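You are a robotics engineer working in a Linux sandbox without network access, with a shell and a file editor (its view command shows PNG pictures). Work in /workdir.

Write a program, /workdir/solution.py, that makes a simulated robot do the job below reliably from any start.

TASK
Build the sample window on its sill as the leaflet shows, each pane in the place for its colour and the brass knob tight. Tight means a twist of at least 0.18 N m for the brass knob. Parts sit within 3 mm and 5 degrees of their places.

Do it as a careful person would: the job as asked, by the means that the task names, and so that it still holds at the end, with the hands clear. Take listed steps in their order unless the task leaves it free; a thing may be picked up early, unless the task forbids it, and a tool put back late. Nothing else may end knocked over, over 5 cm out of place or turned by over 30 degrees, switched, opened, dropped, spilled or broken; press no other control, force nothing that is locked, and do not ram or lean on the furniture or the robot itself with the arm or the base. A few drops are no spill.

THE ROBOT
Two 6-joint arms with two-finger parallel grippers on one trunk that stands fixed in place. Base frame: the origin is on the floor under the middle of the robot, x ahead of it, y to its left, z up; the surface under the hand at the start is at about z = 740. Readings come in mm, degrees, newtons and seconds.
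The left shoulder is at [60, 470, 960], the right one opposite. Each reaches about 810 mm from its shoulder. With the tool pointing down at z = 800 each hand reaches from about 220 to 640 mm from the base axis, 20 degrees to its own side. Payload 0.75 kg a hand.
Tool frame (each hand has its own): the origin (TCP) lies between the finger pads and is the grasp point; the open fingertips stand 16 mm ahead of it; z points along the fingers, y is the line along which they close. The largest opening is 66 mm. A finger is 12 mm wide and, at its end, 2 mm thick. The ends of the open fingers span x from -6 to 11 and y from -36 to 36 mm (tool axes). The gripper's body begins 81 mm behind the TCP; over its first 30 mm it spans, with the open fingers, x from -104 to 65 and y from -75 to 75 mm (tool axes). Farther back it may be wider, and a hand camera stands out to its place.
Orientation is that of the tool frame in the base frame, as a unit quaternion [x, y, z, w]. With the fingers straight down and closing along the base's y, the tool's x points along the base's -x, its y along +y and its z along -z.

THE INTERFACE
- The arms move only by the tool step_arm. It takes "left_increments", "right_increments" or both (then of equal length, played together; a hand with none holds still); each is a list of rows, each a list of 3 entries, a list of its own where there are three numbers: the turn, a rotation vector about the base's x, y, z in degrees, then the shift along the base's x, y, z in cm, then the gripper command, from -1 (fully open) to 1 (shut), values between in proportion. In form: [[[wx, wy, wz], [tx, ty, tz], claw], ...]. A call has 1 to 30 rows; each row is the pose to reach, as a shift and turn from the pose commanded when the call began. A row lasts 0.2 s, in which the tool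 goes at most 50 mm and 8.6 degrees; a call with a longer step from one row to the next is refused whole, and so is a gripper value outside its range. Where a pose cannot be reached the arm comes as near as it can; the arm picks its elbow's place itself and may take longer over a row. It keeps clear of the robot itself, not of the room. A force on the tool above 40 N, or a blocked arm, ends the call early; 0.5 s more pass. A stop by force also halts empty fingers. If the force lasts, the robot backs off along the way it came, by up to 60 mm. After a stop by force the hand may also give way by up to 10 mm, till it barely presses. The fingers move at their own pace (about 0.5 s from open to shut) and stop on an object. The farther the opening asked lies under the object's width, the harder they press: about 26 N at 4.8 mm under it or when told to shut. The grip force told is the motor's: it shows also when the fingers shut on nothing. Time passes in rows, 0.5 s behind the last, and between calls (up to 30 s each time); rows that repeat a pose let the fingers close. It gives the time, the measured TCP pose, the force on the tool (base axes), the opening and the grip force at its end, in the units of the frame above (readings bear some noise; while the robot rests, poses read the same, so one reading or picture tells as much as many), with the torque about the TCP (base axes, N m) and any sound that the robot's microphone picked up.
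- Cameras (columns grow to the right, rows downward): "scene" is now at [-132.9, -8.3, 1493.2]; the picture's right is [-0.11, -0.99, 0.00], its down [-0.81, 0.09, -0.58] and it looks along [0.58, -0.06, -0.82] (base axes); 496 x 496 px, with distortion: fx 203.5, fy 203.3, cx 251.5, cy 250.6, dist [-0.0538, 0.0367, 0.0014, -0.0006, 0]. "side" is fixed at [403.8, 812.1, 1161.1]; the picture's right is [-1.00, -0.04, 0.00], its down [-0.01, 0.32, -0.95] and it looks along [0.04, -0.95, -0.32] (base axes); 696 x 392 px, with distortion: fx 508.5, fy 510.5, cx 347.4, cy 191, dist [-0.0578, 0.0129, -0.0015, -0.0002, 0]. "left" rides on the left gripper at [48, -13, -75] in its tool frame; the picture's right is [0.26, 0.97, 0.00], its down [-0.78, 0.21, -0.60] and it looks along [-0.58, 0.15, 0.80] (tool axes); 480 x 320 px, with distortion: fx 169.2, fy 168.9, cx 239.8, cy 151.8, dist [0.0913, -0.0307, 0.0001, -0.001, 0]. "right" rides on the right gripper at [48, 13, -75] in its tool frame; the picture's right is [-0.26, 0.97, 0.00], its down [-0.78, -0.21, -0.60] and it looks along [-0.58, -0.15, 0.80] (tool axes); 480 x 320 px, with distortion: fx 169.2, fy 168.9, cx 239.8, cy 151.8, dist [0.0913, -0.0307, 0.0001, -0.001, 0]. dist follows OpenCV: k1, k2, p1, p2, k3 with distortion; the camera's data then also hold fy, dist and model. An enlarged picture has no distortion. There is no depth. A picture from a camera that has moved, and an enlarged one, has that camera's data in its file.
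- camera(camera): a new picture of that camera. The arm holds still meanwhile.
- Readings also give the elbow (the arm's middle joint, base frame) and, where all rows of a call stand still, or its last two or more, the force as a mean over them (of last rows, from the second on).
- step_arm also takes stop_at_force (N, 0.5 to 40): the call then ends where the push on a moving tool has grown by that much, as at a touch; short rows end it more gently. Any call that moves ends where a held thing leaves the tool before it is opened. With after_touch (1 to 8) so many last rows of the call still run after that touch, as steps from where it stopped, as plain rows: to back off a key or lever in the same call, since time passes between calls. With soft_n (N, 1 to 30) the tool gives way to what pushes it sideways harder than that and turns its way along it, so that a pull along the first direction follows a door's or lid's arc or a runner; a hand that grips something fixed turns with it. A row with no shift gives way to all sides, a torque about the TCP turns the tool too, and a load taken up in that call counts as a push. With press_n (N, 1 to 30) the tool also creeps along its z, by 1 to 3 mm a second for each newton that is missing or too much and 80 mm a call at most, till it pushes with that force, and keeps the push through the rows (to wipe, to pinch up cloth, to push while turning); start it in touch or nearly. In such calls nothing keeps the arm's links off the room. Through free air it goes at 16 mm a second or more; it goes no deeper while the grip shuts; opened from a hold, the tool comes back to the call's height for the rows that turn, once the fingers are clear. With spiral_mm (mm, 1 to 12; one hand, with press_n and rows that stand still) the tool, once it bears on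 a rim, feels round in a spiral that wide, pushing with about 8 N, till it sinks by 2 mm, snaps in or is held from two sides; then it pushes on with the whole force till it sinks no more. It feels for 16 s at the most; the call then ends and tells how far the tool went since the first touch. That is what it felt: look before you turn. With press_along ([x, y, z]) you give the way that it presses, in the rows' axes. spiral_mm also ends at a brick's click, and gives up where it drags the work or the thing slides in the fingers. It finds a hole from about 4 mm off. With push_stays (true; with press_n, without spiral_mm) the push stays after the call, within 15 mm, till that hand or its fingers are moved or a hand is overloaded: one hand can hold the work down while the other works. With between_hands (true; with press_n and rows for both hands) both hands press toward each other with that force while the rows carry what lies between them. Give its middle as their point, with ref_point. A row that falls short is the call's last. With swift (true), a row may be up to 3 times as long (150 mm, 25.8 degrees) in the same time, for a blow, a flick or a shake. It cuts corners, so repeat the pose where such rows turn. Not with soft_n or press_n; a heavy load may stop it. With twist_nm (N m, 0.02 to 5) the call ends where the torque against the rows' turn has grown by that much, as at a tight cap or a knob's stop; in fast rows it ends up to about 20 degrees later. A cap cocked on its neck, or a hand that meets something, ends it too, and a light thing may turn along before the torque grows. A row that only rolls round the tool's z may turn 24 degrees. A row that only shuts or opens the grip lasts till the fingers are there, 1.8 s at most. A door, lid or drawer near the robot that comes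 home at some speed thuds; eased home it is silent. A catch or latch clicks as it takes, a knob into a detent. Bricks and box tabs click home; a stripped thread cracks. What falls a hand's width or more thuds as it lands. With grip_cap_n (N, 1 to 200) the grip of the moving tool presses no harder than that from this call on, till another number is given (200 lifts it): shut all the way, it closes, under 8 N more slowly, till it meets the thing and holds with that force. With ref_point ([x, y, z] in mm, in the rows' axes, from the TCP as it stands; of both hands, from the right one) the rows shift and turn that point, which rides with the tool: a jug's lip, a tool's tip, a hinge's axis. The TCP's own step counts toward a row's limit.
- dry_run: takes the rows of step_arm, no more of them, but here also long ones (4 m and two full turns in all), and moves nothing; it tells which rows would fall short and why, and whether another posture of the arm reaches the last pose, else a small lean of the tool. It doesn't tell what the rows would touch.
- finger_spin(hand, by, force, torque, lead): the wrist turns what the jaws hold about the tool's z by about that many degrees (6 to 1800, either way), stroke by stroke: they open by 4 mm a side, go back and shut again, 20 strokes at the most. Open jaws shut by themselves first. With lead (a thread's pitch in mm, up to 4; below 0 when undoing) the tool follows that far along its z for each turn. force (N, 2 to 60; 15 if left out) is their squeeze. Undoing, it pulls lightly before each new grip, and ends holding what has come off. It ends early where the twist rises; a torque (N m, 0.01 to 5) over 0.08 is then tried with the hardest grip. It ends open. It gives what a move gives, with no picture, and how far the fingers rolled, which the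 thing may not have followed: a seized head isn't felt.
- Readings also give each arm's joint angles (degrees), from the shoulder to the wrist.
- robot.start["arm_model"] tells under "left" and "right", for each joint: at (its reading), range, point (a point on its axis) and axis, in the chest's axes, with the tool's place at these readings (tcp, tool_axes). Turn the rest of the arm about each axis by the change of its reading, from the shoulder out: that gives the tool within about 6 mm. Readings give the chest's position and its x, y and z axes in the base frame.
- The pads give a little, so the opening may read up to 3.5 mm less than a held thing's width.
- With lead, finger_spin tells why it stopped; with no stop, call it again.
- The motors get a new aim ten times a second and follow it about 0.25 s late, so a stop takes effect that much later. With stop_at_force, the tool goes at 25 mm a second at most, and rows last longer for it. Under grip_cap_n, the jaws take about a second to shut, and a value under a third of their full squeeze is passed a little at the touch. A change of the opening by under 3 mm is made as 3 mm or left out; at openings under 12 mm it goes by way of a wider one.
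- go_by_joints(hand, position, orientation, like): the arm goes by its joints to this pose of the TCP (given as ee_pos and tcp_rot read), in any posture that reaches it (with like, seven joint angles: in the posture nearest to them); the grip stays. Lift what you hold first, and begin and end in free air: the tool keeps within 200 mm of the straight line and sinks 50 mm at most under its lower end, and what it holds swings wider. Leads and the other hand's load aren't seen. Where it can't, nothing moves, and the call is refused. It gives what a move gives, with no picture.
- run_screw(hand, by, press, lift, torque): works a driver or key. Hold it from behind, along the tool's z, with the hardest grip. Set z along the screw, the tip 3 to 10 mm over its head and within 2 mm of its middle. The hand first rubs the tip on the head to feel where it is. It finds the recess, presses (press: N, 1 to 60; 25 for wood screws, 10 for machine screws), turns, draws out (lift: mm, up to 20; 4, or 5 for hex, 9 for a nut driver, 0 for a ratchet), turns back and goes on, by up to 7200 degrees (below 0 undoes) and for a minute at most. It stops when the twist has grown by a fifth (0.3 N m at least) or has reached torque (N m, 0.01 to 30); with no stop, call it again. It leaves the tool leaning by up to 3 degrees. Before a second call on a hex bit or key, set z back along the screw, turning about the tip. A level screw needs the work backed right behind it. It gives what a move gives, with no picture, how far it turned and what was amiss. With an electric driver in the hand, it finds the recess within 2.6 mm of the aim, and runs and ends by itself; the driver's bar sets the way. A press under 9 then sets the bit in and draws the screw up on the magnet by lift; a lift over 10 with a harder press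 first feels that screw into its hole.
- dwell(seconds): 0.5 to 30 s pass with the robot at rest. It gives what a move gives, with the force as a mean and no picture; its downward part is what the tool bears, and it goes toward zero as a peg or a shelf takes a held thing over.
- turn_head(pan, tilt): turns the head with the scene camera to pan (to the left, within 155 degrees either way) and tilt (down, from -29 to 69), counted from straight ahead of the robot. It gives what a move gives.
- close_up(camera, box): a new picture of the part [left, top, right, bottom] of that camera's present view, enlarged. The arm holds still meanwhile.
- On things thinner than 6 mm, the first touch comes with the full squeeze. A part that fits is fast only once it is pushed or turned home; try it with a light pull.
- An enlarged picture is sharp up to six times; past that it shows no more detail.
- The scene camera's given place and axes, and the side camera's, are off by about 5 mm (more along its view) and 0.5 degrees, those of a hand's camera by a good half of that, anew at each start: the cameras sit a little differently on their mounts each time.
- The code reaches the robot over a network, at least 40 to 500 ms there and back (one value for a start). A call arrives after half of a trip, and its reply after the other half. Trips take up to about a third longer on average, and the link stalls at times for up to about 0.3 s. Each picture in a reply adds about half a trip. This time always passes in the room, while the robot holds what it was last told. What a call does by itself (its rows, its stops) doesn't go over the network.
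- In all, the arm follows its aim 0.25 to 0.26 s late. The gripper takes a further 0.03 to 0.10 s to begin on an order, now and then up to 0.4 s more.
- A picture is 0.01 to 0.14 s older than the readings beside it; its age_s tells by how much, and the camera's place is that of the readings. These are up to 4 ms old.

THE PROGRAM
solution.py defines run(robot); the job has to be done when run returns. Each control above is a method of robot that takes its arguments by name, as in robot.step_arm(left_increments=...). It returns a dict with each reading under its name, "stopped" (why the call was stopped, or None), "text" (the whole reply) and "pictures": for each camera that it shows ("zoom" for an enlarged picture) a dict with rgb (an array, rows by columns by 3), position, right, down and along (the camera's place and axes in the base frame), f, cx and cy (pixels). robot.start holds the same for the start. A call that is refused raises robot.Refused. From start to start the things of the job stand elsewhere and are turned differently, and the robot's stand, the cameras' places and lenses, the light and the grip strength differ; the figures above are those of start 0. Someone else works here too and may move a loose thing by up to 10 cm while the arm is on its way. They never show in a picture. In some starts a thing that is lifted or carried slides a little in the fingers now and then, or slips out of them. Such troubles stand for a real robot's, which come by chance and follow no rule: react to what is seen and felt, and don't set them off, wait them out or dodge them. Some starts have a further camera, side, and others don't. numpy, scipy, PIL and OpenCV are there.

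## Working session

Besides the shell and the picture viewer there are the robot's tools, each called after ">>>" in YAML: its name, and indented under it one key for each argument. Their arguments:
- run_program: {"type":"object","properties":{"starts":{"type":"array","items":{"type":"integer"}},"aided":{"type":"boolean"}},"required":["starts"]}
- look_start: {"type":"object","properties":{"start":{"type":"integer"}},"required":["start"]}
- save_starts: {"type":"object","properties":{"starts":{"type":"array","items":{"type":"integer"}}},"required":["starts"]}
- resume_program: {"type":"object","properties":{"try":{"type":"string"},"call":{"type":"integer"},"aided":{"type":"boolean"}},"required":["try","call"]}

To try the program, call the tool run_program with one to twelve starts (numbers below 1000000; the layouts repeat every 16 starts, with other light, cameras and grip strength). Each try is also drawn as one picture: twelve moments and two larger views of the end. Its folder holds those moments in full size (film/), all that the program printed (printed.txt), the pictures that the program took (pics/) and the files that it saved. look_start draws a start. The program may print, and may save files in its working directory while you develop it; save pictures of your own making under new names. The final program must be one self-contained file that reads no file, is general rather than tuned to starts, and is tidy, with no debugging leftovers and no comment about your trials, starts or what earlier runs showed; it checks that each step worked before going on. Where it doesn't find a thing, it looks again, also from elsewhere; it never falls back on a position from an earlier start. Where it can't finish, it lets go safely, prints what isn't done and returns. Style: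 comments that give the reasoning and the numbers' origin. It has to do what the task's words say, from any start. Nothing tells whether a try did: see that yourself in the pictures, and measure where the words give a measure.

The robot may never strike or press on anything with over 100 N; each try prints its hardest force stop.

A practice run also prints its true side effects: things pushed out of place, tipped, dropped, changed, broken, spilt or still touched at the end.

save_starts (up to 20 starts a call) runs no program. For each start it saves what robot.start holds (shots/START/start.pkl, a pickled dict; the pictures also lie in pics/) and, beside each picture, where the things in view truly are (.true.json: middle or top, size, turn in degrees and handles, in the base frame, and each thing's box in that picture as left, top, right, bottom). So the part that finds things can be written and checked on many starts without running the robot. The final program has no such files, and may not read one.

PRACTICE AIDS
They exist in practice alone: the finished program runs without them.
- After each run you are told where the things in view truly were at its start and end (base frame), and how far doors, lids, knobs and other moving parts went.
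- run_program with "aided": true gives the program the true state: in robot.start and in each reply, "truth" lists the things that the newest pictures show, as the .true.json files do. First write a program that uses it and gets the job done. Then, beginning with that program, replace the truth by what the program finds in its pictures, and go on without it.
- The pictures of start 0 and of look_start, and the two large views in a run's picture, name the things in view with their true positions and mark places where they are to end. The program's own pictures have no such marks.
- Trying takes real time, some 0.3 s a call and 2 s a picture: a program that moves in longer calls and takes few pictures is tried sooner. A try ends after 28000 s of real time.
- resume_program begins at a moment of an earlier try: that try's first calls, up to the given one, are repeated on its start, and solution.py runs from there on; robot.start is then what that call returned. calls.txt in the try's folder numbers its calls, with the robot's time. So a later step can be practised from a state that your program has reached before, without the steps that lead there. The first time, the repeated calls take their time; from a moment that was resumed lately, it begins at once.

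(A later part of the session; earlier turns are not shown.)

```bash
cd /workdir; cat src/e_rig.py
```

```text
# ---------------------------------------------------------------- moving and looking

# Each joint stops this far short of its aim (dry friction), and gravity holds it this far off;
# both were read from slow sweeps. The sag is learnt further from every free move.
FRICTION = np.radians([.17, 1.25, .38, .22, .3, .1])
SAG = np.radians([0, -1.4, -.4, 0, 0, 0])
# Every row that moves lands off by chance, by this much (standard deviation of repeated moves).
SCATTER = spread(.4, .1)
FULL_OPENING = 66


class Setback(Exception):
    """A step did not work out; the job looks again and takes it anew."""


def between(a, b, share):
    """The pose that share of the way from a to b."""
    return a @ nudge(gap(a, b) * share)


class Rig:
    """The robot's controls, in terms of true poses."""

    def __init__(self, robot):
        self.robot, self.world = robot, World()
        self.aim, self.sag = {}, {hand: SAG.copy() for hand in SIDES}
        self.claw, self.bite = dict.fromkeys(SIDES, -1.), dict.fromkeys(SIDES, 0)
        self.lenses, self.astray = robot.start['pictures'], set()
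        self.read(robot.start)
        for hand in SIDES:
            self.aim[hand] = self.world.joints[hand]
            self.world.mount[hand] = inv(forward(hand, self.aim[hand])) @ camera_pose(self.lenses[hand])
        self.world.scene_camera = camera_pose(self.lenses['scene'])

    def read(self, reply):
        self.reply = reply
        for hand in SIDES:
            axes = Rotation.from_quat(reply[hand + '_tcp_rot']).as_matrix()
            self.take_pose(hand, frame(reply[hand + '_ee_pos'], axes))
            self.world.opening[hand] = reply[hand + '_grip_width']

    def take_pose(self, hand, pose):
        q = inverse(hand, pose)
        if not np.isnan(q).any():
            self.world.moved(hand, q)

    def play(self, hand, aims, **options):
        """Sends joint aims as rows. False if the robot cut them short."""
        steps = [self.aim[hand]]
        for aim in aims:
            step = gap(forward(hand, steps[-1]), forward(hand, aim))
            count = int(max(norm(step[:3]) / 45, norm(step[3:]) / (7.5 * DEG))) + 1
            steps += list(np.linspace(steps[-1], aim, count + 1)[1:])
        for first in range(1, len(steps), 30):
            start, rows = forward(hand, self.aim[hand]), []
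            for aim in steps[first:first + 30]:
                pose = forward(hand, aim)
                swing = Rotation.from_matrix(pose[:3, :3] @ start[:3, :3].T).as_rotvec(degrees=True)
                rows.append([swing.tolist(), ((pose - start)[:3, 3] / 10).tolist(), self.claw[hand]])
            self.read(self.robot.step_arm(**{hand + '_increments': rows}, **options))
            self.aim[hand] = aim
            reset, short = 'now the measured' in self.reply['text'], 'out of reach' in self.reply['text']
            cut = self.reply['stopped'] or reset or short
            if cut:
                self.aim[hand] = self.world.joints[hand] + (0 if reset else self.sag[hand])
            if cut and not reset:
                self.astray.add(hand)
            for side in SIDES:
                name = self.world.held(side)
                if name and self.claw[side] == 1 and self.world.opening[side] < self.bite[side] - 2.5:
                    self.world.forget(name)
                    raise Setback(f'the {name} slipped out of the {side} hand')
            if cut:
                return False
        return True

    def glide(self, hand, path, free=True, **options):
        """Follows joint readings, each aim leading by its friction; ends with no joint strained."""
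        aims, last, drive = [], self.world.joints[hand], np.zeros(6)
        for q in path:
            drive = np.clip(drive + (q - last) / (.08 * DEG), -1, 1)
            aims.append(q + self.sag[hand] + FRICTION * drive)
            last = q
        done = self.play(hand, aims + aims[-1:] * 2 + [last + self.sag[hand]], **options)
        if done and free:
            self.sag[hand] += .5 * (np.abs(drive) > .9) * np.clip(last - self.world.joints[hand], -DEG, DEG)
        return done

    def travel(self, hand, corners):
        """Goes through joint readings at up to 30 mm and 6 degrees a row, easing in and out."""
        path = []
        for a, b in zip([self.world.joints[hand]] + corners, corners):
            poses = [forward(hand, q) for q in np.linspace(a, b, 9)]
            steps = np.array([gap(p, q) for p, q in zip(poses, poses[1:])])
            count = int(8 * max(norm(steps[:, :3], 1).max() / 30, norm(steps[:, 3:], 1).max() / (6 * DEG))) + 2
            t = np.arange(1, count + 1) / count
            path += list(a + (b - a) * (t - np.sin(2 * np.pi * t) / (4 * np.pi))[:, None])
        if not self.glide(hand, path):
            raise Setback(f'the {hand} arm was stopped on its way')

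    def slide(self, hand, target, step=8, free=True, start=None, **options):
        """Moves the tool along a straight line to a true pose, step mm a row."""
        start = self.world.pose(hand) if start is None else start
        way = gap(start, target)
        count = int(max(norm(way[:3]) / step, norm(way[3:]) / (step * .4 * DEG))) + 1
        path = [self.world.readings_for(hand, between(start, target, k / count)) for k in range(1, count + 1)]
        if min(map(joint_room, path)) < -2 * DEG:
            raise Setback(f'the {hand} arm cannot reach there')
        return self.glide(hand, path, free, **options)

    def reach(self, hand, target, points, tolerance, step=5):
        """Slides to a pose, and corrects until points of the tool are within tolerance of theirs."""
        for attempt in range(8):
            if not self.slide(hand, target, step):
                break
            miss = apply(self.world.pose(hand), points) - apply(target, points)
            if norm(miss * (1, 1, .6), 1).max() < tolerance * (1 + attempt / 8):
                return
        raise Setback(f'the {hand} hand does not get to its place')

    def swoop(self, hand, target, trim, tips):
        """Rises, then comes down on a pose so that every joint slides in the last row.

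        A row's scatter is a few tenths of a mm only if all joints follow it; with some of them
        stuck it grows to 2 mm. trim: what earlier swoops fell short by. Gives this one's share.
        """
        q, pose = self.world.readings_for(hand, target), target
        scatter = norm([self.world.readings_for(hand, pose @ nudge(d)) - q for d in np.diag(SCATTER)], 0)
        down = q - self.world.readings_for(hand, raised(pose, 1))
        way = np.where(down + scatter * (0, .1, .1, 0, 0, 0) > 0, 1, -1)
        for height in range(4, 20):
            stroke = way * np.maximum(4 * scatter, np.abs(down) * height)
            if (apply(forward(hand, q - stroke), tips) - apply(forward(hand, q), tips))[:, 2].min() > 3:
                break
        aim, slack = q + self.sag[hand] + FRICTION * way + trim, 2 * FRICTION * way
        top = aim - slack - 1.6 * stroke
        self.play(hand, [top, top, top + slack * (0, .5, 0, 0, 0, 0), top + slack * (.5, .9, .5, .5, .5, .5),
                         aim - stroke, aim, aim])
        self.feel(hand)
        return q - self.world.joints[hand]

    def dip(self, hand, depth):
        """One row straight down from a swoop's end, whose joints have no slack left to take up."""
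        q = self.world.joints[hand]
        aim = self.aim[hand] + self.world.readings_for(hand, raised(self.world.pose(hand), -depth)) - q
        self.play(hand, [aim, aim])

    def grip(self, hand, opening, rows=4, **options):
        self.claw[hand], self.bite[hand] = float(np.clip(1 - 2 * opening / FULL_OPENING, -1, 1)), 0
        self.play(hand, [self.aim[hand]] * rows, **options)
        self.bite[hand] = self.world.opening[hand]

    def jump(self, hand, pose):
        """Goes by joints to a pose as read; after that the commanded pose is known exactly."""
        q, sign = inverse(hand, pose), -SIDES[hand]
        like = np.insert(np.degrees(q) * [sign, 1, 1, sign, 1, sign], 2, 0)
        self.read(self.robot.go_by_joints(hand=hand, position=pose[:3, 3].tolist(), like=like.tolist(),
                                          orientation=Rotation.from_matrix(pose[:3, :3]).as_quat().tolist()))
        self.aim[hand] = q
        self.astray.discard(hand)

    def pixels(self, camera, points):
        """Where points fall in the camera's own, distorted picture, and which of them it shows."""
        lens = self.lenses[camera]
        seen = apply(inv(self.world.camera(camera)[0]), points)
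        flat = seen[:, :2] / np.maximum(seen[:, 2:], 1)
        r2 = np.minimum((flat ** 2).sum(1, keepdims=True), 2.5)
        k1, k2 = lens.get('dist', (0, 0))[:2]
        pixels = flat * (1 + k1 * r2 + k2 * r2 ** 2) * lens['f'] + [lens['cx'], lens['cy']]
        return pixels, (seen[:, 2] > 10) & (pixels > 0).all(1) & (pixels < lens['rgb'].shape[1::-1]).all(1)

    def shoot(self, camera, points=None, margin=0):
        """A close-up of some points and margin mm round them (None if out of view), or of all."""
        size = np.array(self.lenses[camera]['rgb'].shape[1::-1])
        low, high = np.zeros(2), size
        if points is not None:
            shifts = np.vstack([np.zeros(3), np.eye(3), -np.eye(3)]) * margin
            pixels, shown = self.pixels(camera, (np.reshape(points, (-1, 1, 3)) + shifts).reshape(-1, 3))
            if not shown.any():
                return None
            low, high = pixels[shown].min(0), pixels[shown].max(0)
        span = size * np.clip(((high - low) / size).max(), 1 / 6, 1)  # sharp up to six times
        corner = np.clip((low + high - span) / 2, 0, size - span)
        reply = self.robot.close_up(camera=camera, box=np.round(np.r_[corner, corner + span]).astype(int).tolist())
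        picture = dict(reply['pictures']['zoom'], camera=camera)
        if camera in SIDES:
            self.take_pose(camera, camera_pose(picture) @ inv(self.world.mount[camera]))
        return dict(picture, joints=dict(self.world.joints), opening=dict(self.world.opening))

    def feel(self, hand):
        """Reads the hand's pose from a picture, which gives it with less noise than a move does."""
        self.shoot(hand)

    def shots(self, *views):
        """Close-ups, each given as shoot's arguments."""
        return [picture for picture in (self.shoot(*view) for view in views) if picture]
```

```bash
cd /workdir; cat src/f_find.py
```

```text
# ---------------------------------------------------------------- finding things

# Each material's colour against the table's, as in OPPONENTS: mean and spread of its lit and of
# its shaded faces, measured in pictures under different lights.
TONES = {'table': [((0, 0, 0), (.12, .015, .012)), ((-.3, .01, 0), (.25, .03, .02))],
         'white': [((.55, .03, .015), (.15, .03, .02)), ((-.05, .06, .01), (.3, .025, .015)),
                   ((.55, -.08, .07), (.15, .05, .04))],  # overexposed under warm light
         'wood': [((-.07, .32, .03), (.15, .04, .02)), ((-.7, .29, .02), (.25, .05, .025))],
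         'brass': [((-.1, .35, .125), (.4, .07, .03))], 'red': [((-.4, .45, -.25), (.45, .12, .06))],
         'bronze': [((-.35, .3, .03), (.15, .12, .025))], 'green': [((-.22, .08, .18), (.15, .12, .03))],
         'blue': [((-.15, -.18, -.06), (.13, .1, .03))], 'frosted': [((.33, .025, 0), (.1, .025, .015))],
         'dark': [((-1, .1, .01), (.45, .15, .03))]}
TONES['glass'] = [mode for tint in OPACITY for mode in TONES[tint]]
ANY_TONE = .1  # density of a colour that belongs to none of them (print, glints, edges)
# Heights of the things' origins over the table as they stand on it.
STANDING = {'leaflet': 0, 'level': 0, 'sill': 30, 'post block': 28, 'pane block': 20, 'rail': 9, 'bar': 8, 'knob': 0}
SLOTS = {'post block': [frame((0, y, 0)) for y in (-70, 0, 70)],
         'pane block': [frame((0, y, 21)) for y in (-75, -25, 25, 75)]}
LOADS = {'post block': ('near stile', 'mullion', 'far stile'), 'pane block': tuple(OPACITY)}
# What is seen of the pane block is mostly its panes, in any order; the posts differ by their pins.
GUISES = {**SHAPES, 'leaflet': [loft([(pm(210), (-96, -95), 0), (pm(210), (73, 74), 245)], 'white')],
          'post block': SHAPES['post block'] + [box(pm(13), pm(12, y), (0, POST), 'white') for y in (-70, 0, 70)],
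          'pane block': [box(pm(65), (-100, -75), (-20, 0), 'wood')]
          + [box(pm(55), pm(2.5, y), (0, 57), 'glass') for y in (-75, -25, 25, 75)]
          + [box(pm(5, x), (-75, 100), (-20, 0), 'wood') for x in (-60, 60)]}
MARKS = {**SHAPES, 'stile': SHAPES['stile'][3:4], 'mullion': SHAPES['mullion'][3:4]}


class Skin:
    """Points spread evenly over a shape's outer faces, with normals, materials and area each."""

    def __init__(self, solids, count):
        rng, solids = np.random.default_rng(0), [s for s in solids if s.stuff in TONES]
        hulls = [ConvexHull(s.corners) for s in solids]
        triangles = np.vstack([h.points[h.simplices] for h in hulls])
        owners = np.concatenate([[list(TONES).index(s.stuff)] * len(h.simplices) for s, h in zip(solids, hulls)])
        areas = norm(np.cross(triangles[:, 1] - triangles[:, 0], triangles[:, 2] - triangles[:, 0]), 1) / 2
        k = np.searchsorted(np.cumsum(areas), (np.arange(count) + .5) / count * areas.sum())
        points = (rng.dirichlet(np.ones(3), count)[..., None] * triangles[k]).sum(1)
        normals = np.vstack([h.equations[:, :3] for h in hulls])[k]
        outer = ~np.any([(np.c_[points + .5 * normals, np.ones(count)] @ s.planes.T < 0).all(1) for s in solids], 0)
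        self.points, self.normals, self.stuffs, self.area = points[outer], normals[outer], owners[k][outer], areas.sum() / count


class Sight:
    """A picture held against the known scene: how much likelier each pixel is for each material."""

    def __init__(self, world, picture, fine):
        self.picture = picture
        self.shrink = shrink = 1 if fine or picture['f'] < 400 else 2
        self.camera = world.camera(picture['camera'], picture['joints'])[0]
        self.size = np.array(picture['rgb'].shape[1::-1]) // shrink
        small = cv2.resize(picture['rgb'].astype(np.float32), tuple(self.size.tolist()), interpolation=cv2.INTER_AREA)
        self.ways = rays(picture, self.camera, (np.indices(self.size[::-1]).reshape(2, -1).T[:, ::-1] + .5) * shrink - .5)
        scene = world.scene(picture)
        self.depth, piece = cast(scene, self.camera[:3, 3], self.ways)[:2]
        known = np.array([list(TONES).index(s.stuff if s.stuff in TONES else 'dark') for _, _, s in scene] + [-1])[piece]
        tones = np.log(small.reshape(-1, 3) + 6) @ OPPONENTS
        # The table fills most of where it is expected, so its median gives exposure and cast.
        self.usable = (known == 0).sum() > 300
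        tones -= np.median(tones[known == 0], 0) if self.usable else 0
        self.brightness = tones[:, 0]
        densities = [sum(np.exp(-.5 * (((tones - mean) / size) ** 2).sum(1)) / np.prod(size) for mean, size in modes)
                     / len(modes) / (2 * np.pi) ** 1.5 for modes in TONES.values()]
        self.likely = np.log1p(np.array(densities) / ANY_TONE)
        self.gain = self.likely - np.where(known < 0, 3, self.likely[known, np.arange(len(known))])
        self.beyond = known < 0

    def index(self, points):
        """The pixel of each point, and whether it shows there: in view and behind nothing known."""
        pixels = np.floor((project(self.picture, self.camera, points) + .5) / self.shrink)
        shown = ((pixels >= 0) & (pixels < self.size)).all(-1)
        index = np.where(shown, pixels[..., 1] * self.size[0] + pixels[..., 0], 0).astype(int)
        return index, shown & (norm(points - self.camera[:3, 3], -1) < self.depth[index] + 12)

    def groove(self, pose):
        """How much darker a post at this pose is where its groove should be, on top and down the side."""
        facing = apply(inv(pose), self.camera[:3, 3])[0] > 100
        line = np.array([(10, 0, POST)] * 2 + [(13, 0, z) for z in (110, 120, 130, 140) if facing])
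        index, shown = self.index(apply(pose, line + np.array([(0, -7.5, 0), (0, 0, 0), (0, 7.5, 0)])[:, None]))
        return ((.5, -1, .5) @ self.brightness[index] - .2) @ shown.all(0)

    def hints(self, stuff, height):
        """Where pixels of this material that nothing known explains meet a level plane."""
        chosen = (self.gain[stuff] > 2) & (self.ways[:, 2] < -.1) & (~self.beyond | (height > TABLE + 100))
        along = (height - self.camera[2, 3]) / self.ways[chosen, 2]
        return (self.camera[:3, 3] + along[:, None] * self.ways[chosen])[along < self.depth[chosen] + 12]


def judge(sights, skin, poses):
    """For a thing at each pose: its gain summed over its solid angle, that angle, and the share shown."""
    axes, sums, views = poses[:, :3, :3].transpose(0, 2, 1), 0, 0
    points, normals = skin.points @ axes + poses[:, None, :3, 3], skin.normals @ axes
    for sight in sights:
        back = sight.camera[:3, 3] - points
        index, shown = sight.index(points)
        distance = norm(back, 2)
        facing = np.maximum((normals * back).sum(2), 0) / distance * shown
        angle = facing * skin.area / distance ** 2
        sums = sums + np.array([angle * sight.gain[skin.stuffs, index], angle, facing / len(skin.points)])
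        views = views + (facing > 0)
    return (sums / np.maximum(views, 1)).sum(2) if sights else np.zeros((3, len(poses)))


def first_of_each(cells):
    return np.sort(np.unique(cells, axis=0, return_index=True)[1])


class Finder:
    """Finds things by the colours that they would give the pictures; the edge fit then refines."""

    def __init__(self, world):
        self.world = world

    def sights(self, pictures, fine=False):
        return [s for s in (Sight(self.world, p, fine) for p in pictures) if s.usable]

    def table(self, pictures):
        """Measures the table top as the largest patch of its colour, and notes spots free on it."""
        cells = np.stack(np.meshgrid(np.arange(170, 1200, 10), np.arange(-900, 901, 10), [TABLE], indexing='ij'), -1)[:, :, 0]
        bare = np.zeros(cells.shape[:2], bool)
        for sight in self.sights(pictures):
            index, shown = sight.index(cells)
            bare |= shown & (sight.likely[0, index] > 6.5)
        patches = ndimage.label(ndimage.binary_opening(bare, np.ones((3, 3))))[0]
        top = patches == 1 + np.bincount(patches.ravel(), minlength=2)[1:].argmax()
        if top.sum() < 1000:
            raise Setback('the table is not in sight')
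        xs, ys = cells[top.sum(1) > 20, 0, 0], cells[0, top.sum(0) > 15, 1]
        self.world.table = box((xs[0], xs[-1]), (ys[0], ys[-1]), (TABLE - 20, TABLE), 'table')
        spots = cells[::3, ::4][ndimage.binary_erosion(top, np.ones((5, 5)))[::3, ::4], :2]
        self.world.free_spots = sorted(spots[norm(spots - (300, 0), 1) < 350], key=lambda p: norm(p - (300, 0)))

    def search(self, name, pictures, rests, guise, ghosts=()):
        """Gain and likeliest pose of an unknown thing on the table; (0, None) if nothing is like it.

        rests: the ways that it may lie, each within a quarter turn; guise: its (pose, solid) pieces;
        ghosts: poses at which it only seemed to be.
        """
        rng, sights, solids = self.world.rng, self.sights(pictures), [Solid(apply(p, s.corners), s.stuff) for p, s in guise]
        rough, fine, found, table = Skin(solids, 150), Skin(solids, 700), [], self.world.table
        stuff = np.bincount(rough.stuffs).argmax()

        def poses(states, rest):
            out = np.tile(np.eye(4), (len(states), 1, 1))
            out[:, :3, :3] = Rotation.from_rotvec(states[:, 2:] * (0, 0, 1)).as_matrix()
            out[:, :2, 3], out[:, 2, 3] = states[:, :2], TABLE
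            return out @ rest

        # The leaflet's white margin would pass for a bar, so the obstacles' feet are shunned as well.
        shunned = [(pose, s.half[:2] + 35) for _, pose, s in self.world.pieces(OBSTACLES & set(self.world.carrier))]
        shunned += [(pose, 40) for pose in ghosts]

        def allowed(states):
            places = np.c_[states[:, :2], np.full(len(states), TABLE)]
            good = (np.abs(places - table.middle)[:, :2] < table.half[:2] + 5).all(1)
            for pose, half in shunned:
                good &= (np.abs(apply(inv(pose), places)[:, :2]) > half).any(1)
            return states[good]

        for rest in rests:
            points = apply(rest, rough.points[rough.stuffs == stuff])
            hints = np.vstack([np.zeros((0, 3))] + [s.hints(stuff, TABLE + points[:, 2].mean()) for s in sights])[:, :2]
            hints = rng.permutation(allowed(hints))
            hints = hints[first_of_each(hints // (np.ptp(points, axis=0).max() / 20 + 3))][:500]
            if not len(hints):
                continue
            states = np.array([(*p, yaw) for p in hints for yaw in np.radians(np.arange(-85, 90, 180 if name == 'knob' else 10))])
            for size in (12, 8, 5, 3, 2, 1.5, 1, 0):
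                states = states[np.argsort(-judge(sights, rough if size > 4 else fine, poses(states, rest))[0])]
                best = states[first_of_each(states / (1, 1, DEG) // (2 * size + .1))[:30]]
                states = np.vstack([best, np.repeat(best, 10, 0) + rng.normal(size=(10 * len(best), 3)) * size * (1, 1, .6 * DEG)])
                states = allowed(states)
            found.append((*judge(sights, fine, poses(best[:1], rest))[:, 0], poses(best[:1], rest)[0]))
        gain, angle, share, pose = max(found, key=lambda f: f[0], default=(0, 0, 0, None))
        print('   search', name, round(gain / (angle + 1e-9), 1), round(share, 2))
        # Things in plain view gain 3 to 6 a pixel, and show a quarter of their skin.
        return (gain, pose) if gain > 1.8 * angle and share > .08 else (0, None)

    def find(self, names, pictures):
        """Enters in the estimate those of these unknown things that the pictures show.

        The one that explains most goes first, so that no small thing is seen in a large one.
        """
        gains, ghosts = dict.fromkeys(names, np.inf), {name: [] for name in names}
        while gains:
            name = max(gains, key=gains.get)
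            # Half a turn changes no thing's look, so its own y is taken to point away from the robot.
            rests = [frame((0, 0, STANDING[PARTS[name]])) @ turn('z', -np.pi / 2)]
            gains[name], pose = self.search(name, pictures, rests, [(np.eye(4), s) for s in GUISES[PARTS[name]]], ghosts[name])
            if pose is None or gains[name] == max(gains.values()):
                ghosts[name].append(pose)
                if pose is None or self.enter(name, pose, pictures) or len(ghosts[name]) > 2:
                    del gains[name]

    def stayed(self, name, pictures):
        """Fits the estimate to pictures, and tells whether a thing on the table is where it was.

        Its colours may show it elsewhere; then the place where more of its edges match is kept.
        """
        world, before, was = self.world, self.world.snapshot(), self.world.pose(name)
        count, share = world.absorb(pictures).get(name, (0, 0))
        kept = world.snapshot()
        guise = [(inv(was) @ pose, s) for _, pose, s in world.pieces([name, *world.load_of(name)])]
        world.forget(name)
        pose = self.search(name, pictures, [frame((0, 0, was[2, 3] - TABLE), was[:3, :3])], guise)[1]
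        if pose is None and count > 10 and share < .45:
            return False
        if pose is not None:
            world.restore(before)
            self.stand(name, pose)
            if world.absorb(pictures).get(name, (0, 0))[1] > max(share + .06, .45):
                print('   MOVED', name, share, gap(was, world.pose(name)) / spread(1, 1))
                return norm(gap(was, world.pose(name)) / spread(8, 1e3 if name == 'knob' else 6)) < 1
        world.restore(kept)
        return True

    def stand(self, name, pose):
        """Enters a thing as lying on the table, which leaves only its place and yaw in doubt."""
        self.world.put(name, None, pose, np.full(6, 1e-3))
        self.world.loosen(name, spread((4, 4, .4), (.15, .15, 3)), frame(axes=pose[:3, :3].T))

    def enter(self, name, pose, pictures):
        """Fits a found thing's edges, or, if they are not there, drops it again and gives False."""
        world, before = self.world, self.world.snapshot()
        self.stand(name, pose)
        if name in LOADS:
            self.load(name, pictures)
        elif name in OBSTACLES:
            world.absorb(pictures, [name])
        elif world.absorb(pictures).get(name, (0, 0))[1] < (.4 if name == 'knob' else .55):
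            print('   dropped', name)
            world.restore(before)
        return name in world.carrier

    def load(self, block, pictures):
        """Tells which part stands in which of a block's slots, and which way the stiles' grooves face."""
        world, names, sights = self.world, LOADS[block], self.sights(pictures, True)
        slots = world.pose(block) @ np.array(SLOTS[block])
        gains = np.array([judge(sights, Skin(MARKS[PARTS[n]], 500), slots)[0] for n in names])
        order = max(itertools.permutations(range(len(names))), key=lambda o: gains[range(len(names)), o].sum())
        for name, k in zip(names, order):
            world.put(name, block, SLOTS[block][k], spread((.6, .6, .3), (.7, .7, 1)))
        world.absorb(pictures)
        for name in set(names) & set(STILES):
            ways, sights = (np.eye(4), turn('z', np.pi)), self.sights(pictures, True)
            print('   groove',np.array([sum(s.groove(world.pose(name) @ way) for s in sights) for way in ways]))
            way = max(ways, key=lambda way: sum(s.groove(world.pose(name) @ way) for s in sights))
            world.put(name, block, world.relative[name] @ way, spread((.6, .6, .3), (.7, .7, 1)))
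```

```bash
cd /workdir; cat src/g_plan.py
```

```text
# ---------------------------------------------------------------- planning

PAD = 8       # the pads bear on a part this far ahead of the tool's origin
TIP = 16      # and the fingers end this far ahead of it
LEEWAY = 8    # room between each open finger and the part as the hand comes
LET_GO = 4    # the same as it leaves
BACK = 45     # length of the straight way in and out, and of the lift off a support
HOVER = 38    # a part is brought this far over its guides; the stud stands 30 over the posts
PARKED = {hand: pointing((340, 450 * side, 1100), -55 * DEG * side, 30 * DEG) for hand, side in SIDES.items()}


class Grip:
    """A way to hold a part: the tool's pose in the part's frame, and the width between the pads.

    like: the grip that it amounts to, if the part is round or is turned square by the pads.
    """

    def __init__(self, pose, width, like=None):
        self.pose, self.width, self.like = pose, width, like or self


def grips_round(points, closings, step=10):
    """Grips at these points for each (heading of the closing line, width), from all round."""
    return [Grip(backed(frame(point) @ turn('z', heading + flip) @ turn('y', np.pi - lean), PAD), width)
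            for point in points for heading, width in closings for flip in (0, np.pi)
            for lean in np.radians(np.arange(-180, 180, step))]


POST_GRIPS = grips_round([(0, 0, z) for z in (35, 60, 85, 110, 132)], [(0, 24), (np.pi / 2, 26)])
PANE_GRIPS = grips_round([(x, 0, z) for x in (-42, -21, 0, 21, 42) for z in (-28, 0, 28)
                          if z or abs(x) > 40], [(0, 5)])
TURNING_GRIPS, HIGH_GRIPS = ([Grip(backed(frame((0, 0, z)) @ turn('y', np.pi - lean * DEG), PAD), 27.4)
                              for lean in range(-70, 71, 5)] for z in (16, 20))
KNOB_GRIPS = TURNING_GRIPS + HIGH_GRIPS
ROUND = [turn('z', a * DEG) for a in range(0, 360, 15)]
GRIPS = {'stile': POST_GRIPS, 'mullion': POST_GRIPS, **{tint: PANE_GRIPS for tint in OPACITY},
         'bar': grips_round([(x, 0, z) for x in (-34, -17, 0, 17, 34) for z in (-6, 8)], [(0, 20)], 5),
         'rail': grips_round([(x, 0, z) for x in range(-100, 101, 20) for z in (-4, 4)], [(0, 28)]),
         'knob': KNOB_GRIPS + [Grip(way @ g.pose, g.width, g) for g in KNOB_GRIPS for way in ROUND[1:]]}
# Where a part may change hands: over the table's near edge, upright or turned any way.
MEETINGS = np.array([frame(place, axes) for place in ((330, 0, 1000), (400, 0, 1030), (310, 70, 1010), (310, -70, 1010))
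                     for axes in [way[:3, :3] for way in ROUND] + list(Rotation.random(500, 0).as_matrix())])


def part_boxes(name):
    """Boxes round a part in its own frame."""
    if name == 'leaflet':
        return Boxes.of([(frame((0, -10, 122)) @ turn('x', -35 * DEG), box(pm(215), pm(12), pm(155), 'white'))])
    return Boxes.of((np.eye(4), s) for s in SHAPES[PARTS[name]])


def middle_of(name):
    boxes = part_boxes(name)
    return np.average(boxes.middle, 0, boxes.half.prod(1))


class Seat:
    """A place in the window: its pose, and how a part goes down into it.

    entry: height over the place at which the part meets its guides; leading: the points that
    meet them; play: how far off these may be; most_fall: greatest height from which the guides
    bring the part home by themselves; bite: how deep it has to be to be surely in them.
    """

    def __init__(self, sill, relative, entry, leading, play, most_fall=0, bite=3.5):
        self.relative, self.pose, self.play = relative, sill @ relative, np.array(play)
        self.entry, self.leading, self.most_fall, self.bite = entry, np.array(leading, float), most_fall, bite


# Heights over the sill's top, stacked from its groove's floor, 72 mm panes and the bar's web.
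LOWER_PANE = 32
BAR = LOWER_PANE + 36 + 4.5
UPPER_PANE = BAR + 4.5 + 36
RAIL_TOP = POST + 18
THREAD = 6  # set on the stud, the knob rests this far over the rail: six turns of 1 mm
LEFT_BAY, RIGHT_BAY = -PITCH / 2, PITCH / 2
WINDOW = Boxes.of([(np.eye(4), box(pm(155), pm(25), (0, RAIL_TOP + 15), 'white'))])

# The leaflet's steps 2 to 7: what goes where (x and z on the sill; x runs to the robot's right).
STEPS = [(('mullion',), 0, 0), (STILES, -PITCH, 0), (STILES, PITCH, 0),
         (('bronze',), RIGHT_BAY, LOWER_PANE), (('frosted',), LEFT_BAY, LOWER_PANE),
         (BARS, LEFT_BAY, BAR), (BARS, RIGHT_BAY, BAR),
         (('green',), RIGHT_BAY, UPPER_PANE), (('blue',), LEFT_BAY, UPPER_PANE),
         (('rail',), 0, POST + 9),
         (('knob',), 0, RAIL_TOP + THREAD)]


def seats_for(sill, name, x, z):
    """The seats at this place in the sill's frame, one for each way round that the part fits."""
    kind, place = PARTS[name], frame((x, 0, z))
    both = place, place @ turn('z', np.pi)
    if kind in ('stile', 'mullion'):
        return [Seat(sill, p, TENON, [(0, 0, -TENON)], (.8, .8)) for p in ([both[x > 0]] if x else both)]
    if kind == 'knob':
        return [Seat(sill, place @ way, STUD - 18 - THREAD, [(0, 0, 0)], (.6, .6)) for way in ROUND]
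    half, play = {'rail': (9, (.6, .6)), 'bar': (8, (.8, .5))}.get(kind, (36, (.8, .5)))
    leading = [(k, 0, -half) for k in ((-PITCH, 0, PITCH) if kind == 'rail' else pm(55))]
    entry = STUD if kind == 'rail' else POST - z + half
    most_fall = {'rail': 0, 'bar': entry - 8}.get(kind, entry - 40)
    return [Seat(sill, p, entry, leading, play, most_fall, 6 if kind == 'bar' else 3.5) for p in both]


class Planner:
    """Chooses grips, hand-overs, pushes and paths that are in reach and clear of all that is known."""
    BODY = {hand: Boxes.of((np.eye(4), s) for s in HAND_BODY + [LENS_BOX[hand]]) for hand in SIDES}
    DECK = Boxes.of([(np.eye(4), DECK)])
    LINKS = {k: Boxes.of([(np.eye(4), s)]) for k, s in ARM_LINKS.items()}

    def __init__(self, world):
        self.world, self.finger_boxes, self.usable = world, {}, {}
        self.dare = 0    # margins (mm, degrees) that are given up where nothing else goes
        self.tried = []  # (hand, tool pose) used in this step; after a setback others are preferred

    def fingers(self, opening):
        opening = round(min(opening, FULL_OPENING))
        if opening not in self.finger_boxes:
            self.finger_boxes[opening] = Boxes.of(fingers(np.eye(4), opening, FINGER_BLOCKS))
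        return self.finger_boxes[opening]

    def hand(self, hand, opening):
        return self.BODY[hand] + self.fingers(opening)

    def arm(self, hand, q, tip):
        """The arm's boxes at these readings; tip: the boxes that ride with the tool."""
        frames = self.world.bent_chain(hand, q)[0]
        return sum((link.at(frames[k]) for k, link in self.LINKS.items()), tip.at(frames[6]))

    def loaded(self, hand):
        """The hand as it is, with what it holds."""
        boxes, name = self.hand(hand, self.world.opening[hand]), self.world.held(hand)
        return boxes + part_boxes(name).at(self.world.relative[name]) if name else boxes

    def room(self, *without):
        """Boxes of the furniture and of the parts that no hand holds."""
        names = [n for n, carrier in self.world.carrier.items() if n not in without and carrier not in SIDES]
        return sum((part_boxes(n).at(self.world.pose(n)) for n in names),
                   Boxes.of((np.eye(4), s) for s in (TABLE_TOP, DECK)))

    def strain(self, hand, poses, easy=25):
        """A cost for coming within easy degrees of a joint's end at these tool poses; None beyond."""
        if joint_room(inverse(hand, np.array(poses))).min() < 0:
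            return None
        readings = [self.world.readings_for(hand, pose) for pose in poses]
        least = min(map(joint_room, readings)) / DEG
        if least < 4 - self.dare:
            return None
        # The robot refuses poses that, as read, bring the hand within some 15 mm of its deck.
        if any(self.BODY[hand].at(forward(hand, q)).clearance(self.DECK, 20) < 18 - self.dare for q in readings):
            return None
        return 1.5 * max(0, 1 - least / easy) ** 2

    def grudge(self, hand, tool):
        return sum(3 * np.exp(-norm(gap(pose, tool) / spread(30, 30)) ** 2) for its, pose in self.tried if its == hand)

    def clear(self, hand, pose, opening, room, body=6, tips=1.5):
        """Whether the hand is clear at a pose; the fingers may come closer than the rest."""
        if self.fingers(opening).at(pose).clearance(room, tips) < tips - self.dare:
            return False
        forearm = self.LINKS[2].at(chain(hand, inverse(hand, pose))[2])
        return (self.BODY[hand].at(pose) + forearm).clearance(room, body) >= body

    def grips(self, name):
        """The part's grips at which it is clear of the gripper's body, for each hand."""
        kind = PARTS[name]
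        if kind not in self.usable:
            boxes = part_boxes(name)
            self.usable[kind] = [(hand, g) for hand in SIDES for g in GRIPS[kind]
                                 if self.BODY[hand].at(g.pose).clearance(boxes, 5) >= 5]
        return self.usable[kind]

    def burden(self, name, grip, pose):
        """A cost for a part that hangs off to one side of the pads, and for a leaning tool."""
        tool = pose @ grip.pose
        lever = apply(pose, middle_of(name)) - apply(tool, (0, 0, PAD))
        return (norm(lever[:2]) / 35) ** 2 + (np.arccos(np.clip(-tool[2, 2], -1, 1)) / (65 * DEG)) ** 2

    def pick_cost(self, name, hand, grip, pose, room):
        tool = pose @ grip.pose
        ways = [tool, backed(tool, BACK / 2), backed(tool, BACK), raised(tool, BACK / 2), raised(tool, BACK)]
        if tool[2, 2] > .1 or joint_room(inverse(hand, np.array(ways))).min() < 0:
            return None
        if not all(self.clear(hand, p, grip.width + 2 * LEEWAY, room) for p in ways):
            return None
        strain = self.strain(hand, ways[::2])
        return None if strain is None else strain + self.burden(name, grip, pose) + self.grudge(hand, tool)

    def place_cost(self, name, hand, grip, seat, room):
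        """Cost of seating a part with this grip, and the height from which it is left to slide."""
        tool = seat.pose @ grip.pose
        heights = np.r_[np.arange(seat.entry + HOVER, seat.most_fall, -15), np.arange(seat.most_fall, 0, -2), 0]
        if tool[2, 2] > .1 or joint_room(inverse(hand, raised(tool, heights[0]))) < 0:
            return None
        opening, fall = grip.width + 2 * LET_GO, np.inf
        for height in heights:
            pose = raised(tool, height)
            if (joint_room(inverse(hand, pose)) < (6 - self.dare) * DEG or not self.clear(hand, pose, opening, room, 5)
                    or self.fingers(grip.width - 1).at(pose).clearance(room) < 2.5 - self.dare / 2):
                break
            fall = height
        if fall > seat.most_fall:
            return None
        ways = [backed(raised(tool, fall), d) for d in (0, BACK / 2, BACK)]
        # Fine moves go astray near a stretched elbow or a straight wrist, so the entry needs more room.
        strains = self.strain(hand, ways + [raised(tool, heights[0])]), self.strain(hand, [raised(tool, seat.entry)], 45)
        if None in strains or not all(self.clear(hand, p, opening, room, 5) for p in ways):
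            return None
        camera = inv(raised(tool, seat.entry) @ self.world.mount[hand])
        seen = apply(camera, apply(raised(seat.pose, seat.entry), seat.leading))
        hidden = np.mean((np.abs(seen[:, :2]) > seen[:, 2:] * (1.3, .85)).any(1))
        cost = strains[0] + 2 * strains[1] + 2 * self.burden(name, grip, seat.pose) + self.grudge(hand, tool)
        return cost + hidden + fall / 15, fall

    def fall(self, hand, name, seat):
        """The height at which the part, as it is held now, has to be let go."""
        grip = Grip(inv(self.world.relative[name]), self.world.opening[hand] + 1)
        for self.dare in range(self.dare, 5, 2):
            found = self.place_cost(name, hand, grip, seat, self.room(name))
            if found:
                return found[1]
        raise Setback(f'the {name} cannot be seated as it is held')

    def picks(self, name, pose, room):
        """(cost, hand, grip) of the ways to take a part that lies at this pose, the best first."""
        for grips in self.grips(name), self.askew(name, pose, room):
            costs = [(cost, hand, g) for hand, g in grips if (cost := self.pick_cost(name, hand, g, pose, room)) is not None]
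            if costs:
                return sorted(((cost + abs(g.width - g.like.width) / 8, hand, g) for cost, hand, g in costs), key=lambda c: c[0])
        return []

    def askew(self, name, pose, room):
        """Grips that come at a bar or rail off square, rolled or skewed, for where no other reaches."""
        if PARTS[name] in ('bar', 'rail'):
            skews = [('x', -12), ('x', 12)] + [('z', angle) for angle in (-15, 15, -30, 30, -45, 45)]
            for (axis, angle), (hand, grip) in itertools.product(skews, self.grips(name)):
                point, angle = frame(apply(grip.pose, (0, 0, PAD))), angle * DEG
                spin = point @ turn(axis, angle) @ inv(point)
                if (pose @ grip.pose)[2, 2] < 0 and part_boxes(name).at(raised(pose @ spin, 6)).clearance(room, 2) >= 2:
                    yield hand, Grip(spin @ grip.pose, grip.width / np.cos(angle) + 16 * np.tan(abs(angle)), grip)  # pads: 16 mm

    def places(self, name, seats, among):
        """(cost, hand, grip, seat, fall) of the ways to seat a part, the best first."""
        room = self.room(name)
        costs = ((self.place_cost(name, hand, g, seat, room), hand, g, seat) for hand, g in among for seat in seats)
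        return sorted(((c[0], hand, g, seat, c[1]) for c, hand, g, seat in costs if c), key=lambda c: c[0])

    def handover(self, name, starts, places, limit):
        """The cheapest route under limit on which the part changes hands in the air, or None."""
        poses, room, eases = MEETINGS @ frame(-middle_of(name)), self.room(name), {}

        def ease(hand, grip):
            """Per meeting: degrees of room in the joints, less some for a tilted or levering load."""
            if (hand, grip) not in eases:
                tools = poses @ grip.pose
                least = np.minimum(*(joint_room(inverse(hand, backed(tools, d))) for d in (0, BACK))) / DEG
                lever = norm((tools @ (0, 0, PAD, 1) - MEETINGS[:, :, 3])[:, :2], 1)
                eases[hand, grip] = np.where(least > 12, np.minimum(least, 35) - lever / 4 + 5 * (poses[:, 2, 2] - 1), -np.inf)
            return eases[hand, grip]

        pairs = ((a[0] + b[0] + 2, *a[1:], *b[1:3]) for a in starts for b in places if a[1] != b[1])
        for cost, giver, first, taker, taken in sorted((p for p in pairs if p[0] < limit), key=lambda p: p[0]):
            given = first.like
            if norm((given.pose - taken.pose) @ (0, 0, PAD, 1)) < 35 or norm((given.pose - taken.pose) @ (0, 0, -100, 1)) < 130:
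                continue
            both = np.minimum(ease(giver, given), ease(taker, taken))
            giving, taking = self.hand(giver, given.width + 2 * LET_GO), self.hand(taker, taken.width + 2 * LEEWAY)
            if both.max() < 5 or any(giving.at(backed(given.pose, out)).clearance(taking.at(backed(taken.pose, back)), 12) < 12
                                     for out, back in ((0, 0), (0, BACK / 2), (BACK / 2, 0), (0, BACK), (BACK, 0))):
                continue
            for k in np.argsort(-both)[:min(8, (both >= 5).sum())]:
                tools = [(hand, backed(poses[k] @ g.pose, d)) for hand, g in ((giver, given), (taker, taken)) for d in (0, BACK)]
                arms = [self.arm(hand, inverse(hand, tool), self.BODY[hand]) for hand, tool in tools[::2]]
                if (arms[0].clearance(arms[1], 20) >= 20 and part_boxes(name).at(poses[k]).clearance(room, 20) >= 20
                        and all(self.clear(hand, tool, FULL_OPENING, room, 20, 20) for hand, tool in tools)):
                    return cost, giver, first, ('pass', poses[k], taken)
        return None

    def stopover(self, name, starts, places, room, limit):
        """The cheapest route under limit on which the part is laid on a free spot and taken anew."""
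        boxes, best, tried = part_boxes(name), None, 0
        wide, low = Boxes(boxes.middle, boxes.axes, boxes.half + (20, 20, 0)), (boxes.middle - boxes.half)[:, 2].min()
        for spot, way in itertools.product(self.world.free_spots, ROUND[::2]):
            if not starts or not places or starts[0][0] + places[0][0] + 3 >= limit or best and tried > 150:
                break
            pose = frame((*spot, TABLE - low)) @ way
            if wide.at(raised(pose, 3)).clearance(room, 2) < 2:
                continue
            tried += 1
            puts = ((cost + more, hand, g) for cost, hand, g in starts[:15]
                    if (more := self.pick_cost(name, hand, g.like, pose, room)) is not None)
            gets = (cost + more for cost, hand, g, _, _ in places[:15] for spun in ROUND[::2 if name == 'knob' else 24]
                    if (more := self.pick_cost(name, hand, g, pose @ spun, room)) is not None)
            put = next(puts, None)
            cost = put[0] + next(gets, np.inf) + 3 if put else np.inf
            if cost < limit:
                limit, best = cost, (cost, *put[1:], ('rest', pose))
        return best

    def starts(self, name, room):
        """The ways to take a part, or the grip in which it is held already."""
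        holder = self.world.carrier[name]
        if holder not in SIDES:
            return self.picks(name, self.world.pose(name), room)
        return [(0, holder, Grip(inv(self.world.relative[name]), self.world.opening[holder] + 1))]

    def route(self, name, seats):
        """How a part gets to its seat: cost, first hand and grip, and what that hand then does.

        A hand-over costs as much as a slide of 30 mm, a stop on the table half as much again.
        """
        room = self.room(name)
        starts = self.starts(name, room)
        places = self.places(name, seats, [(hand, g) for hand, g in self.grips(name) if g.like is g]) if starts else []
        direct = self.places(name, seats, [starts[0][1:]]) if self.world.carrier[name] in SIDES else places
        first = {(hand, g.like): (cost, g) for cost, hand, g in starts[::-1]}
        best = min(((first[hand, g][0] + cost, hand, first[hand, g][1], ('seat', seat, fall))
                    for cost, hand, g, seat, fall in direct if (hand, g) in first), key=lambda r: r[0], default=(np.inf,))
        best = self.handover(name, starts, places, best[0]) or best
        if PARTS[name] in ('bar', 'rail', 'knob'):
            best = self.stopover(name, starts, places, room, best[0]) or best
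        return best if len(best) > 1 else None

    def fetch(self, name, seats):
        """A route to a free spot for a part that the built window would hide or cut off, else None."""
        room, sill = self.room(name), self.world.pose('sill')
        later = room + WINDOW.at(sill)
        along, behind, _ = apply(inv(sill), self.world.pose(name)[:3, 3])
        if not (behind > 0 and abs(along) < 200) and self.picks(name, self.world.pose(name), later):
            return None
        places = self.places(name, seats, [(hand, g) for hand, g in self.grips(name) if g.like is g])
        return self.stopover(name, self.starts(name, room), places, later, np.inf)

    def pull(self, block):
        """How to draw a block nearer if a part in it is out of reach: handle, hand, grip and shift.

        The handle is its nearest part; pulled by that, the block follows like a trailer.
        """
        world, here = self.world, self.world.pose(block)
        load = sorted(world.load_of(block), key=lambda n: world.relative[n][1, 3])
        bare, rest = self.room(*PARTS), self.room(block, *load)

        def easy(shift, most):
            picks = (self.picks(name, frame(shift) @ world.pose(name), bare) for name in load[::-1])
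            return all(p and p[0][0] < most for p in picks)

        if len(load) < 2 or easy(np.zeros(3), 2.5):
            return None
        boxes = sum((part_boxes(n).at(world.relative[n]) for n in load), part_boxes(block))
        handles = self.picks(load[0], world.pose(load[0]), self.room(load[0]))
        for length, angle in itertools.product(range(20, 130, 10), (0, -15, 15, -30, 30)):
            shift = (here @ turn('z', angle * DEG))[:3, 1] * -length
            if all(boxes.at(raised(frame(k * shift) @ here, 9)).clearance(rest, 8) >= 8 for k in (.5, 1)) and easy(shift, 1.2):
                for _, hand, grip in handles:
                    if self.pick_cost(load[0], hand, grip, frame(shift) @ world.pose(load[0]), rest) is not None:
                        return load[0], hand, grip, shift
        return None

    def push(self, block, shift):
        """Hand and tool pose at which both open fingertips touch the side that faces away from shift."""
        here, half, room = self.world.pose(block), SHAPES[block][0].half, self.room(block)
        inward = max((here[:3, k] * sign for k in (0, 1) for sign in (1, -1)), key=lambda way: way @ shift)
        tip = (here[:3, 3] - inward * (np.abs(inward @ here[:3, :3]) @ half + 3)) * (1, 1, 0) + (0, 0, TABLE + 11)
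        options = []
        for hand, tilt, roll in itertools.product(SIDES, (5, 15, 25, 35, 45, 55), (0, np.pi)):
            tool = backed(pointing(tip, np.arctan2(inward[1], inward[0]), tilt * DEG) @ turn('z', roll), TIP)
            ways = [backed(tool, BACK), tool, frame(shift) @ tool, backed(frame(shift) @ tool, BACK)]
            strain = self.strain(hand, ways)
            if strain is not None and all(self.clear(hand, p, FULL_OPENING, room) for p in ways):
                options.append((strain + tilt / 100, hand, tool))
        return min(options, key=lambda o: o[0])[1:] if options else None

    def strokes(self, knob):
        """The best way to turn the knob on its stud: hand, grip, first and last heading; or None.

        The stud is mostly out of reach from straight above, so the leaning tool swings round it.
        """
        room, found = self.room('knob'), []
        for hand, grip in itertools.product(SIDES, TURNING_GRIPS):
            if grip.pose[2, 2] > -.45:
                continue
            run, last = [], None
            for heading in np.radians(np.arange(360, -365, -5)):
                tool = frame(knob) @ turn('z', heading) @ grip.pose
                q = inverse(hand, tool)
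                fine = (joint_room(q) > 8 * DEG and q[2] > 36 * DEG and joint_room(inverse(hand, backed(tool, BACK))) > 4 * DEG
                        and self.clear(hand, tool, grip.width + 2 * LEEWAY, room, 6, 3))
                if not fine or run and np.abs(q - last).max() > 20 * DEG:
                    if len(run) > 4:
                        found.append((hand, grip, run[0], run[-1]))
                    run = []
                if fine:
                    run, last = run + [heading], q
        return max(found, key=lambda s: s[2] - s[3], default=None)

    def path(self, hand, target):
        """Joint readings through which the hand gets to a pose with its load, or None."""
        world, other = self.world, OTHER[hand]
        start, goal, tip = world.joints[hand], world.readings_for(hand, target), self.loaded(hand)
        if joint_room(goal) < 0:
            return None
        room = self.room() + self.DECK.at(frame((8, 0, 8))) + self.arm(other, world.joints[other], self.loaded(other))
        ends = [(world.pose(hand)[:3, 3], self.arm(hand, start, tip).clearance(room)),
                (target[:3, 3], self.arm(hand, goal, tip).clearance(room))]

        def free(a, b):
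            # Soft joints stray up to 15 mm on the way; near an end, its own room must do.
            for q in np.linspace(a, b, int(np.abs(b - a).max() / (1.5 * DEG)) + 3)[1:]:
                place = forward(hand, q)[:3, 3]
                needed = min(18, *(clear - 1 + max(0, norm(place - end) - 20) / 6 for end, clear in ends))
                if self.arm(hand, q, tip).clearance(room, needed) < needed:
                    return False
            return True

        def aside(q, scale):
            pose = forward(hand, q)
            shift = scale * (world.rng.normal(size=3) * 50 + (-20, 20 * SIDES[hand], 70))
            return inverse(hand, frame(shift) @ backed(pose, scale * world.rng.uniform(0, 60)))

        if free(start, goal):
            return [goal]
        for scale in np.linspace(.3, 2.5, 120):
            a, b = aside(start, scale), aside(goal, scale)
            if min(joint_room(a), joint_room(b)) > 3 * DEG and free(start, a) and free(goal, b) and free(a, b):
                return [b, goal] if free(start, b) else [a, goal] if free(a, goal) else [a, b, goal]
        return None
```

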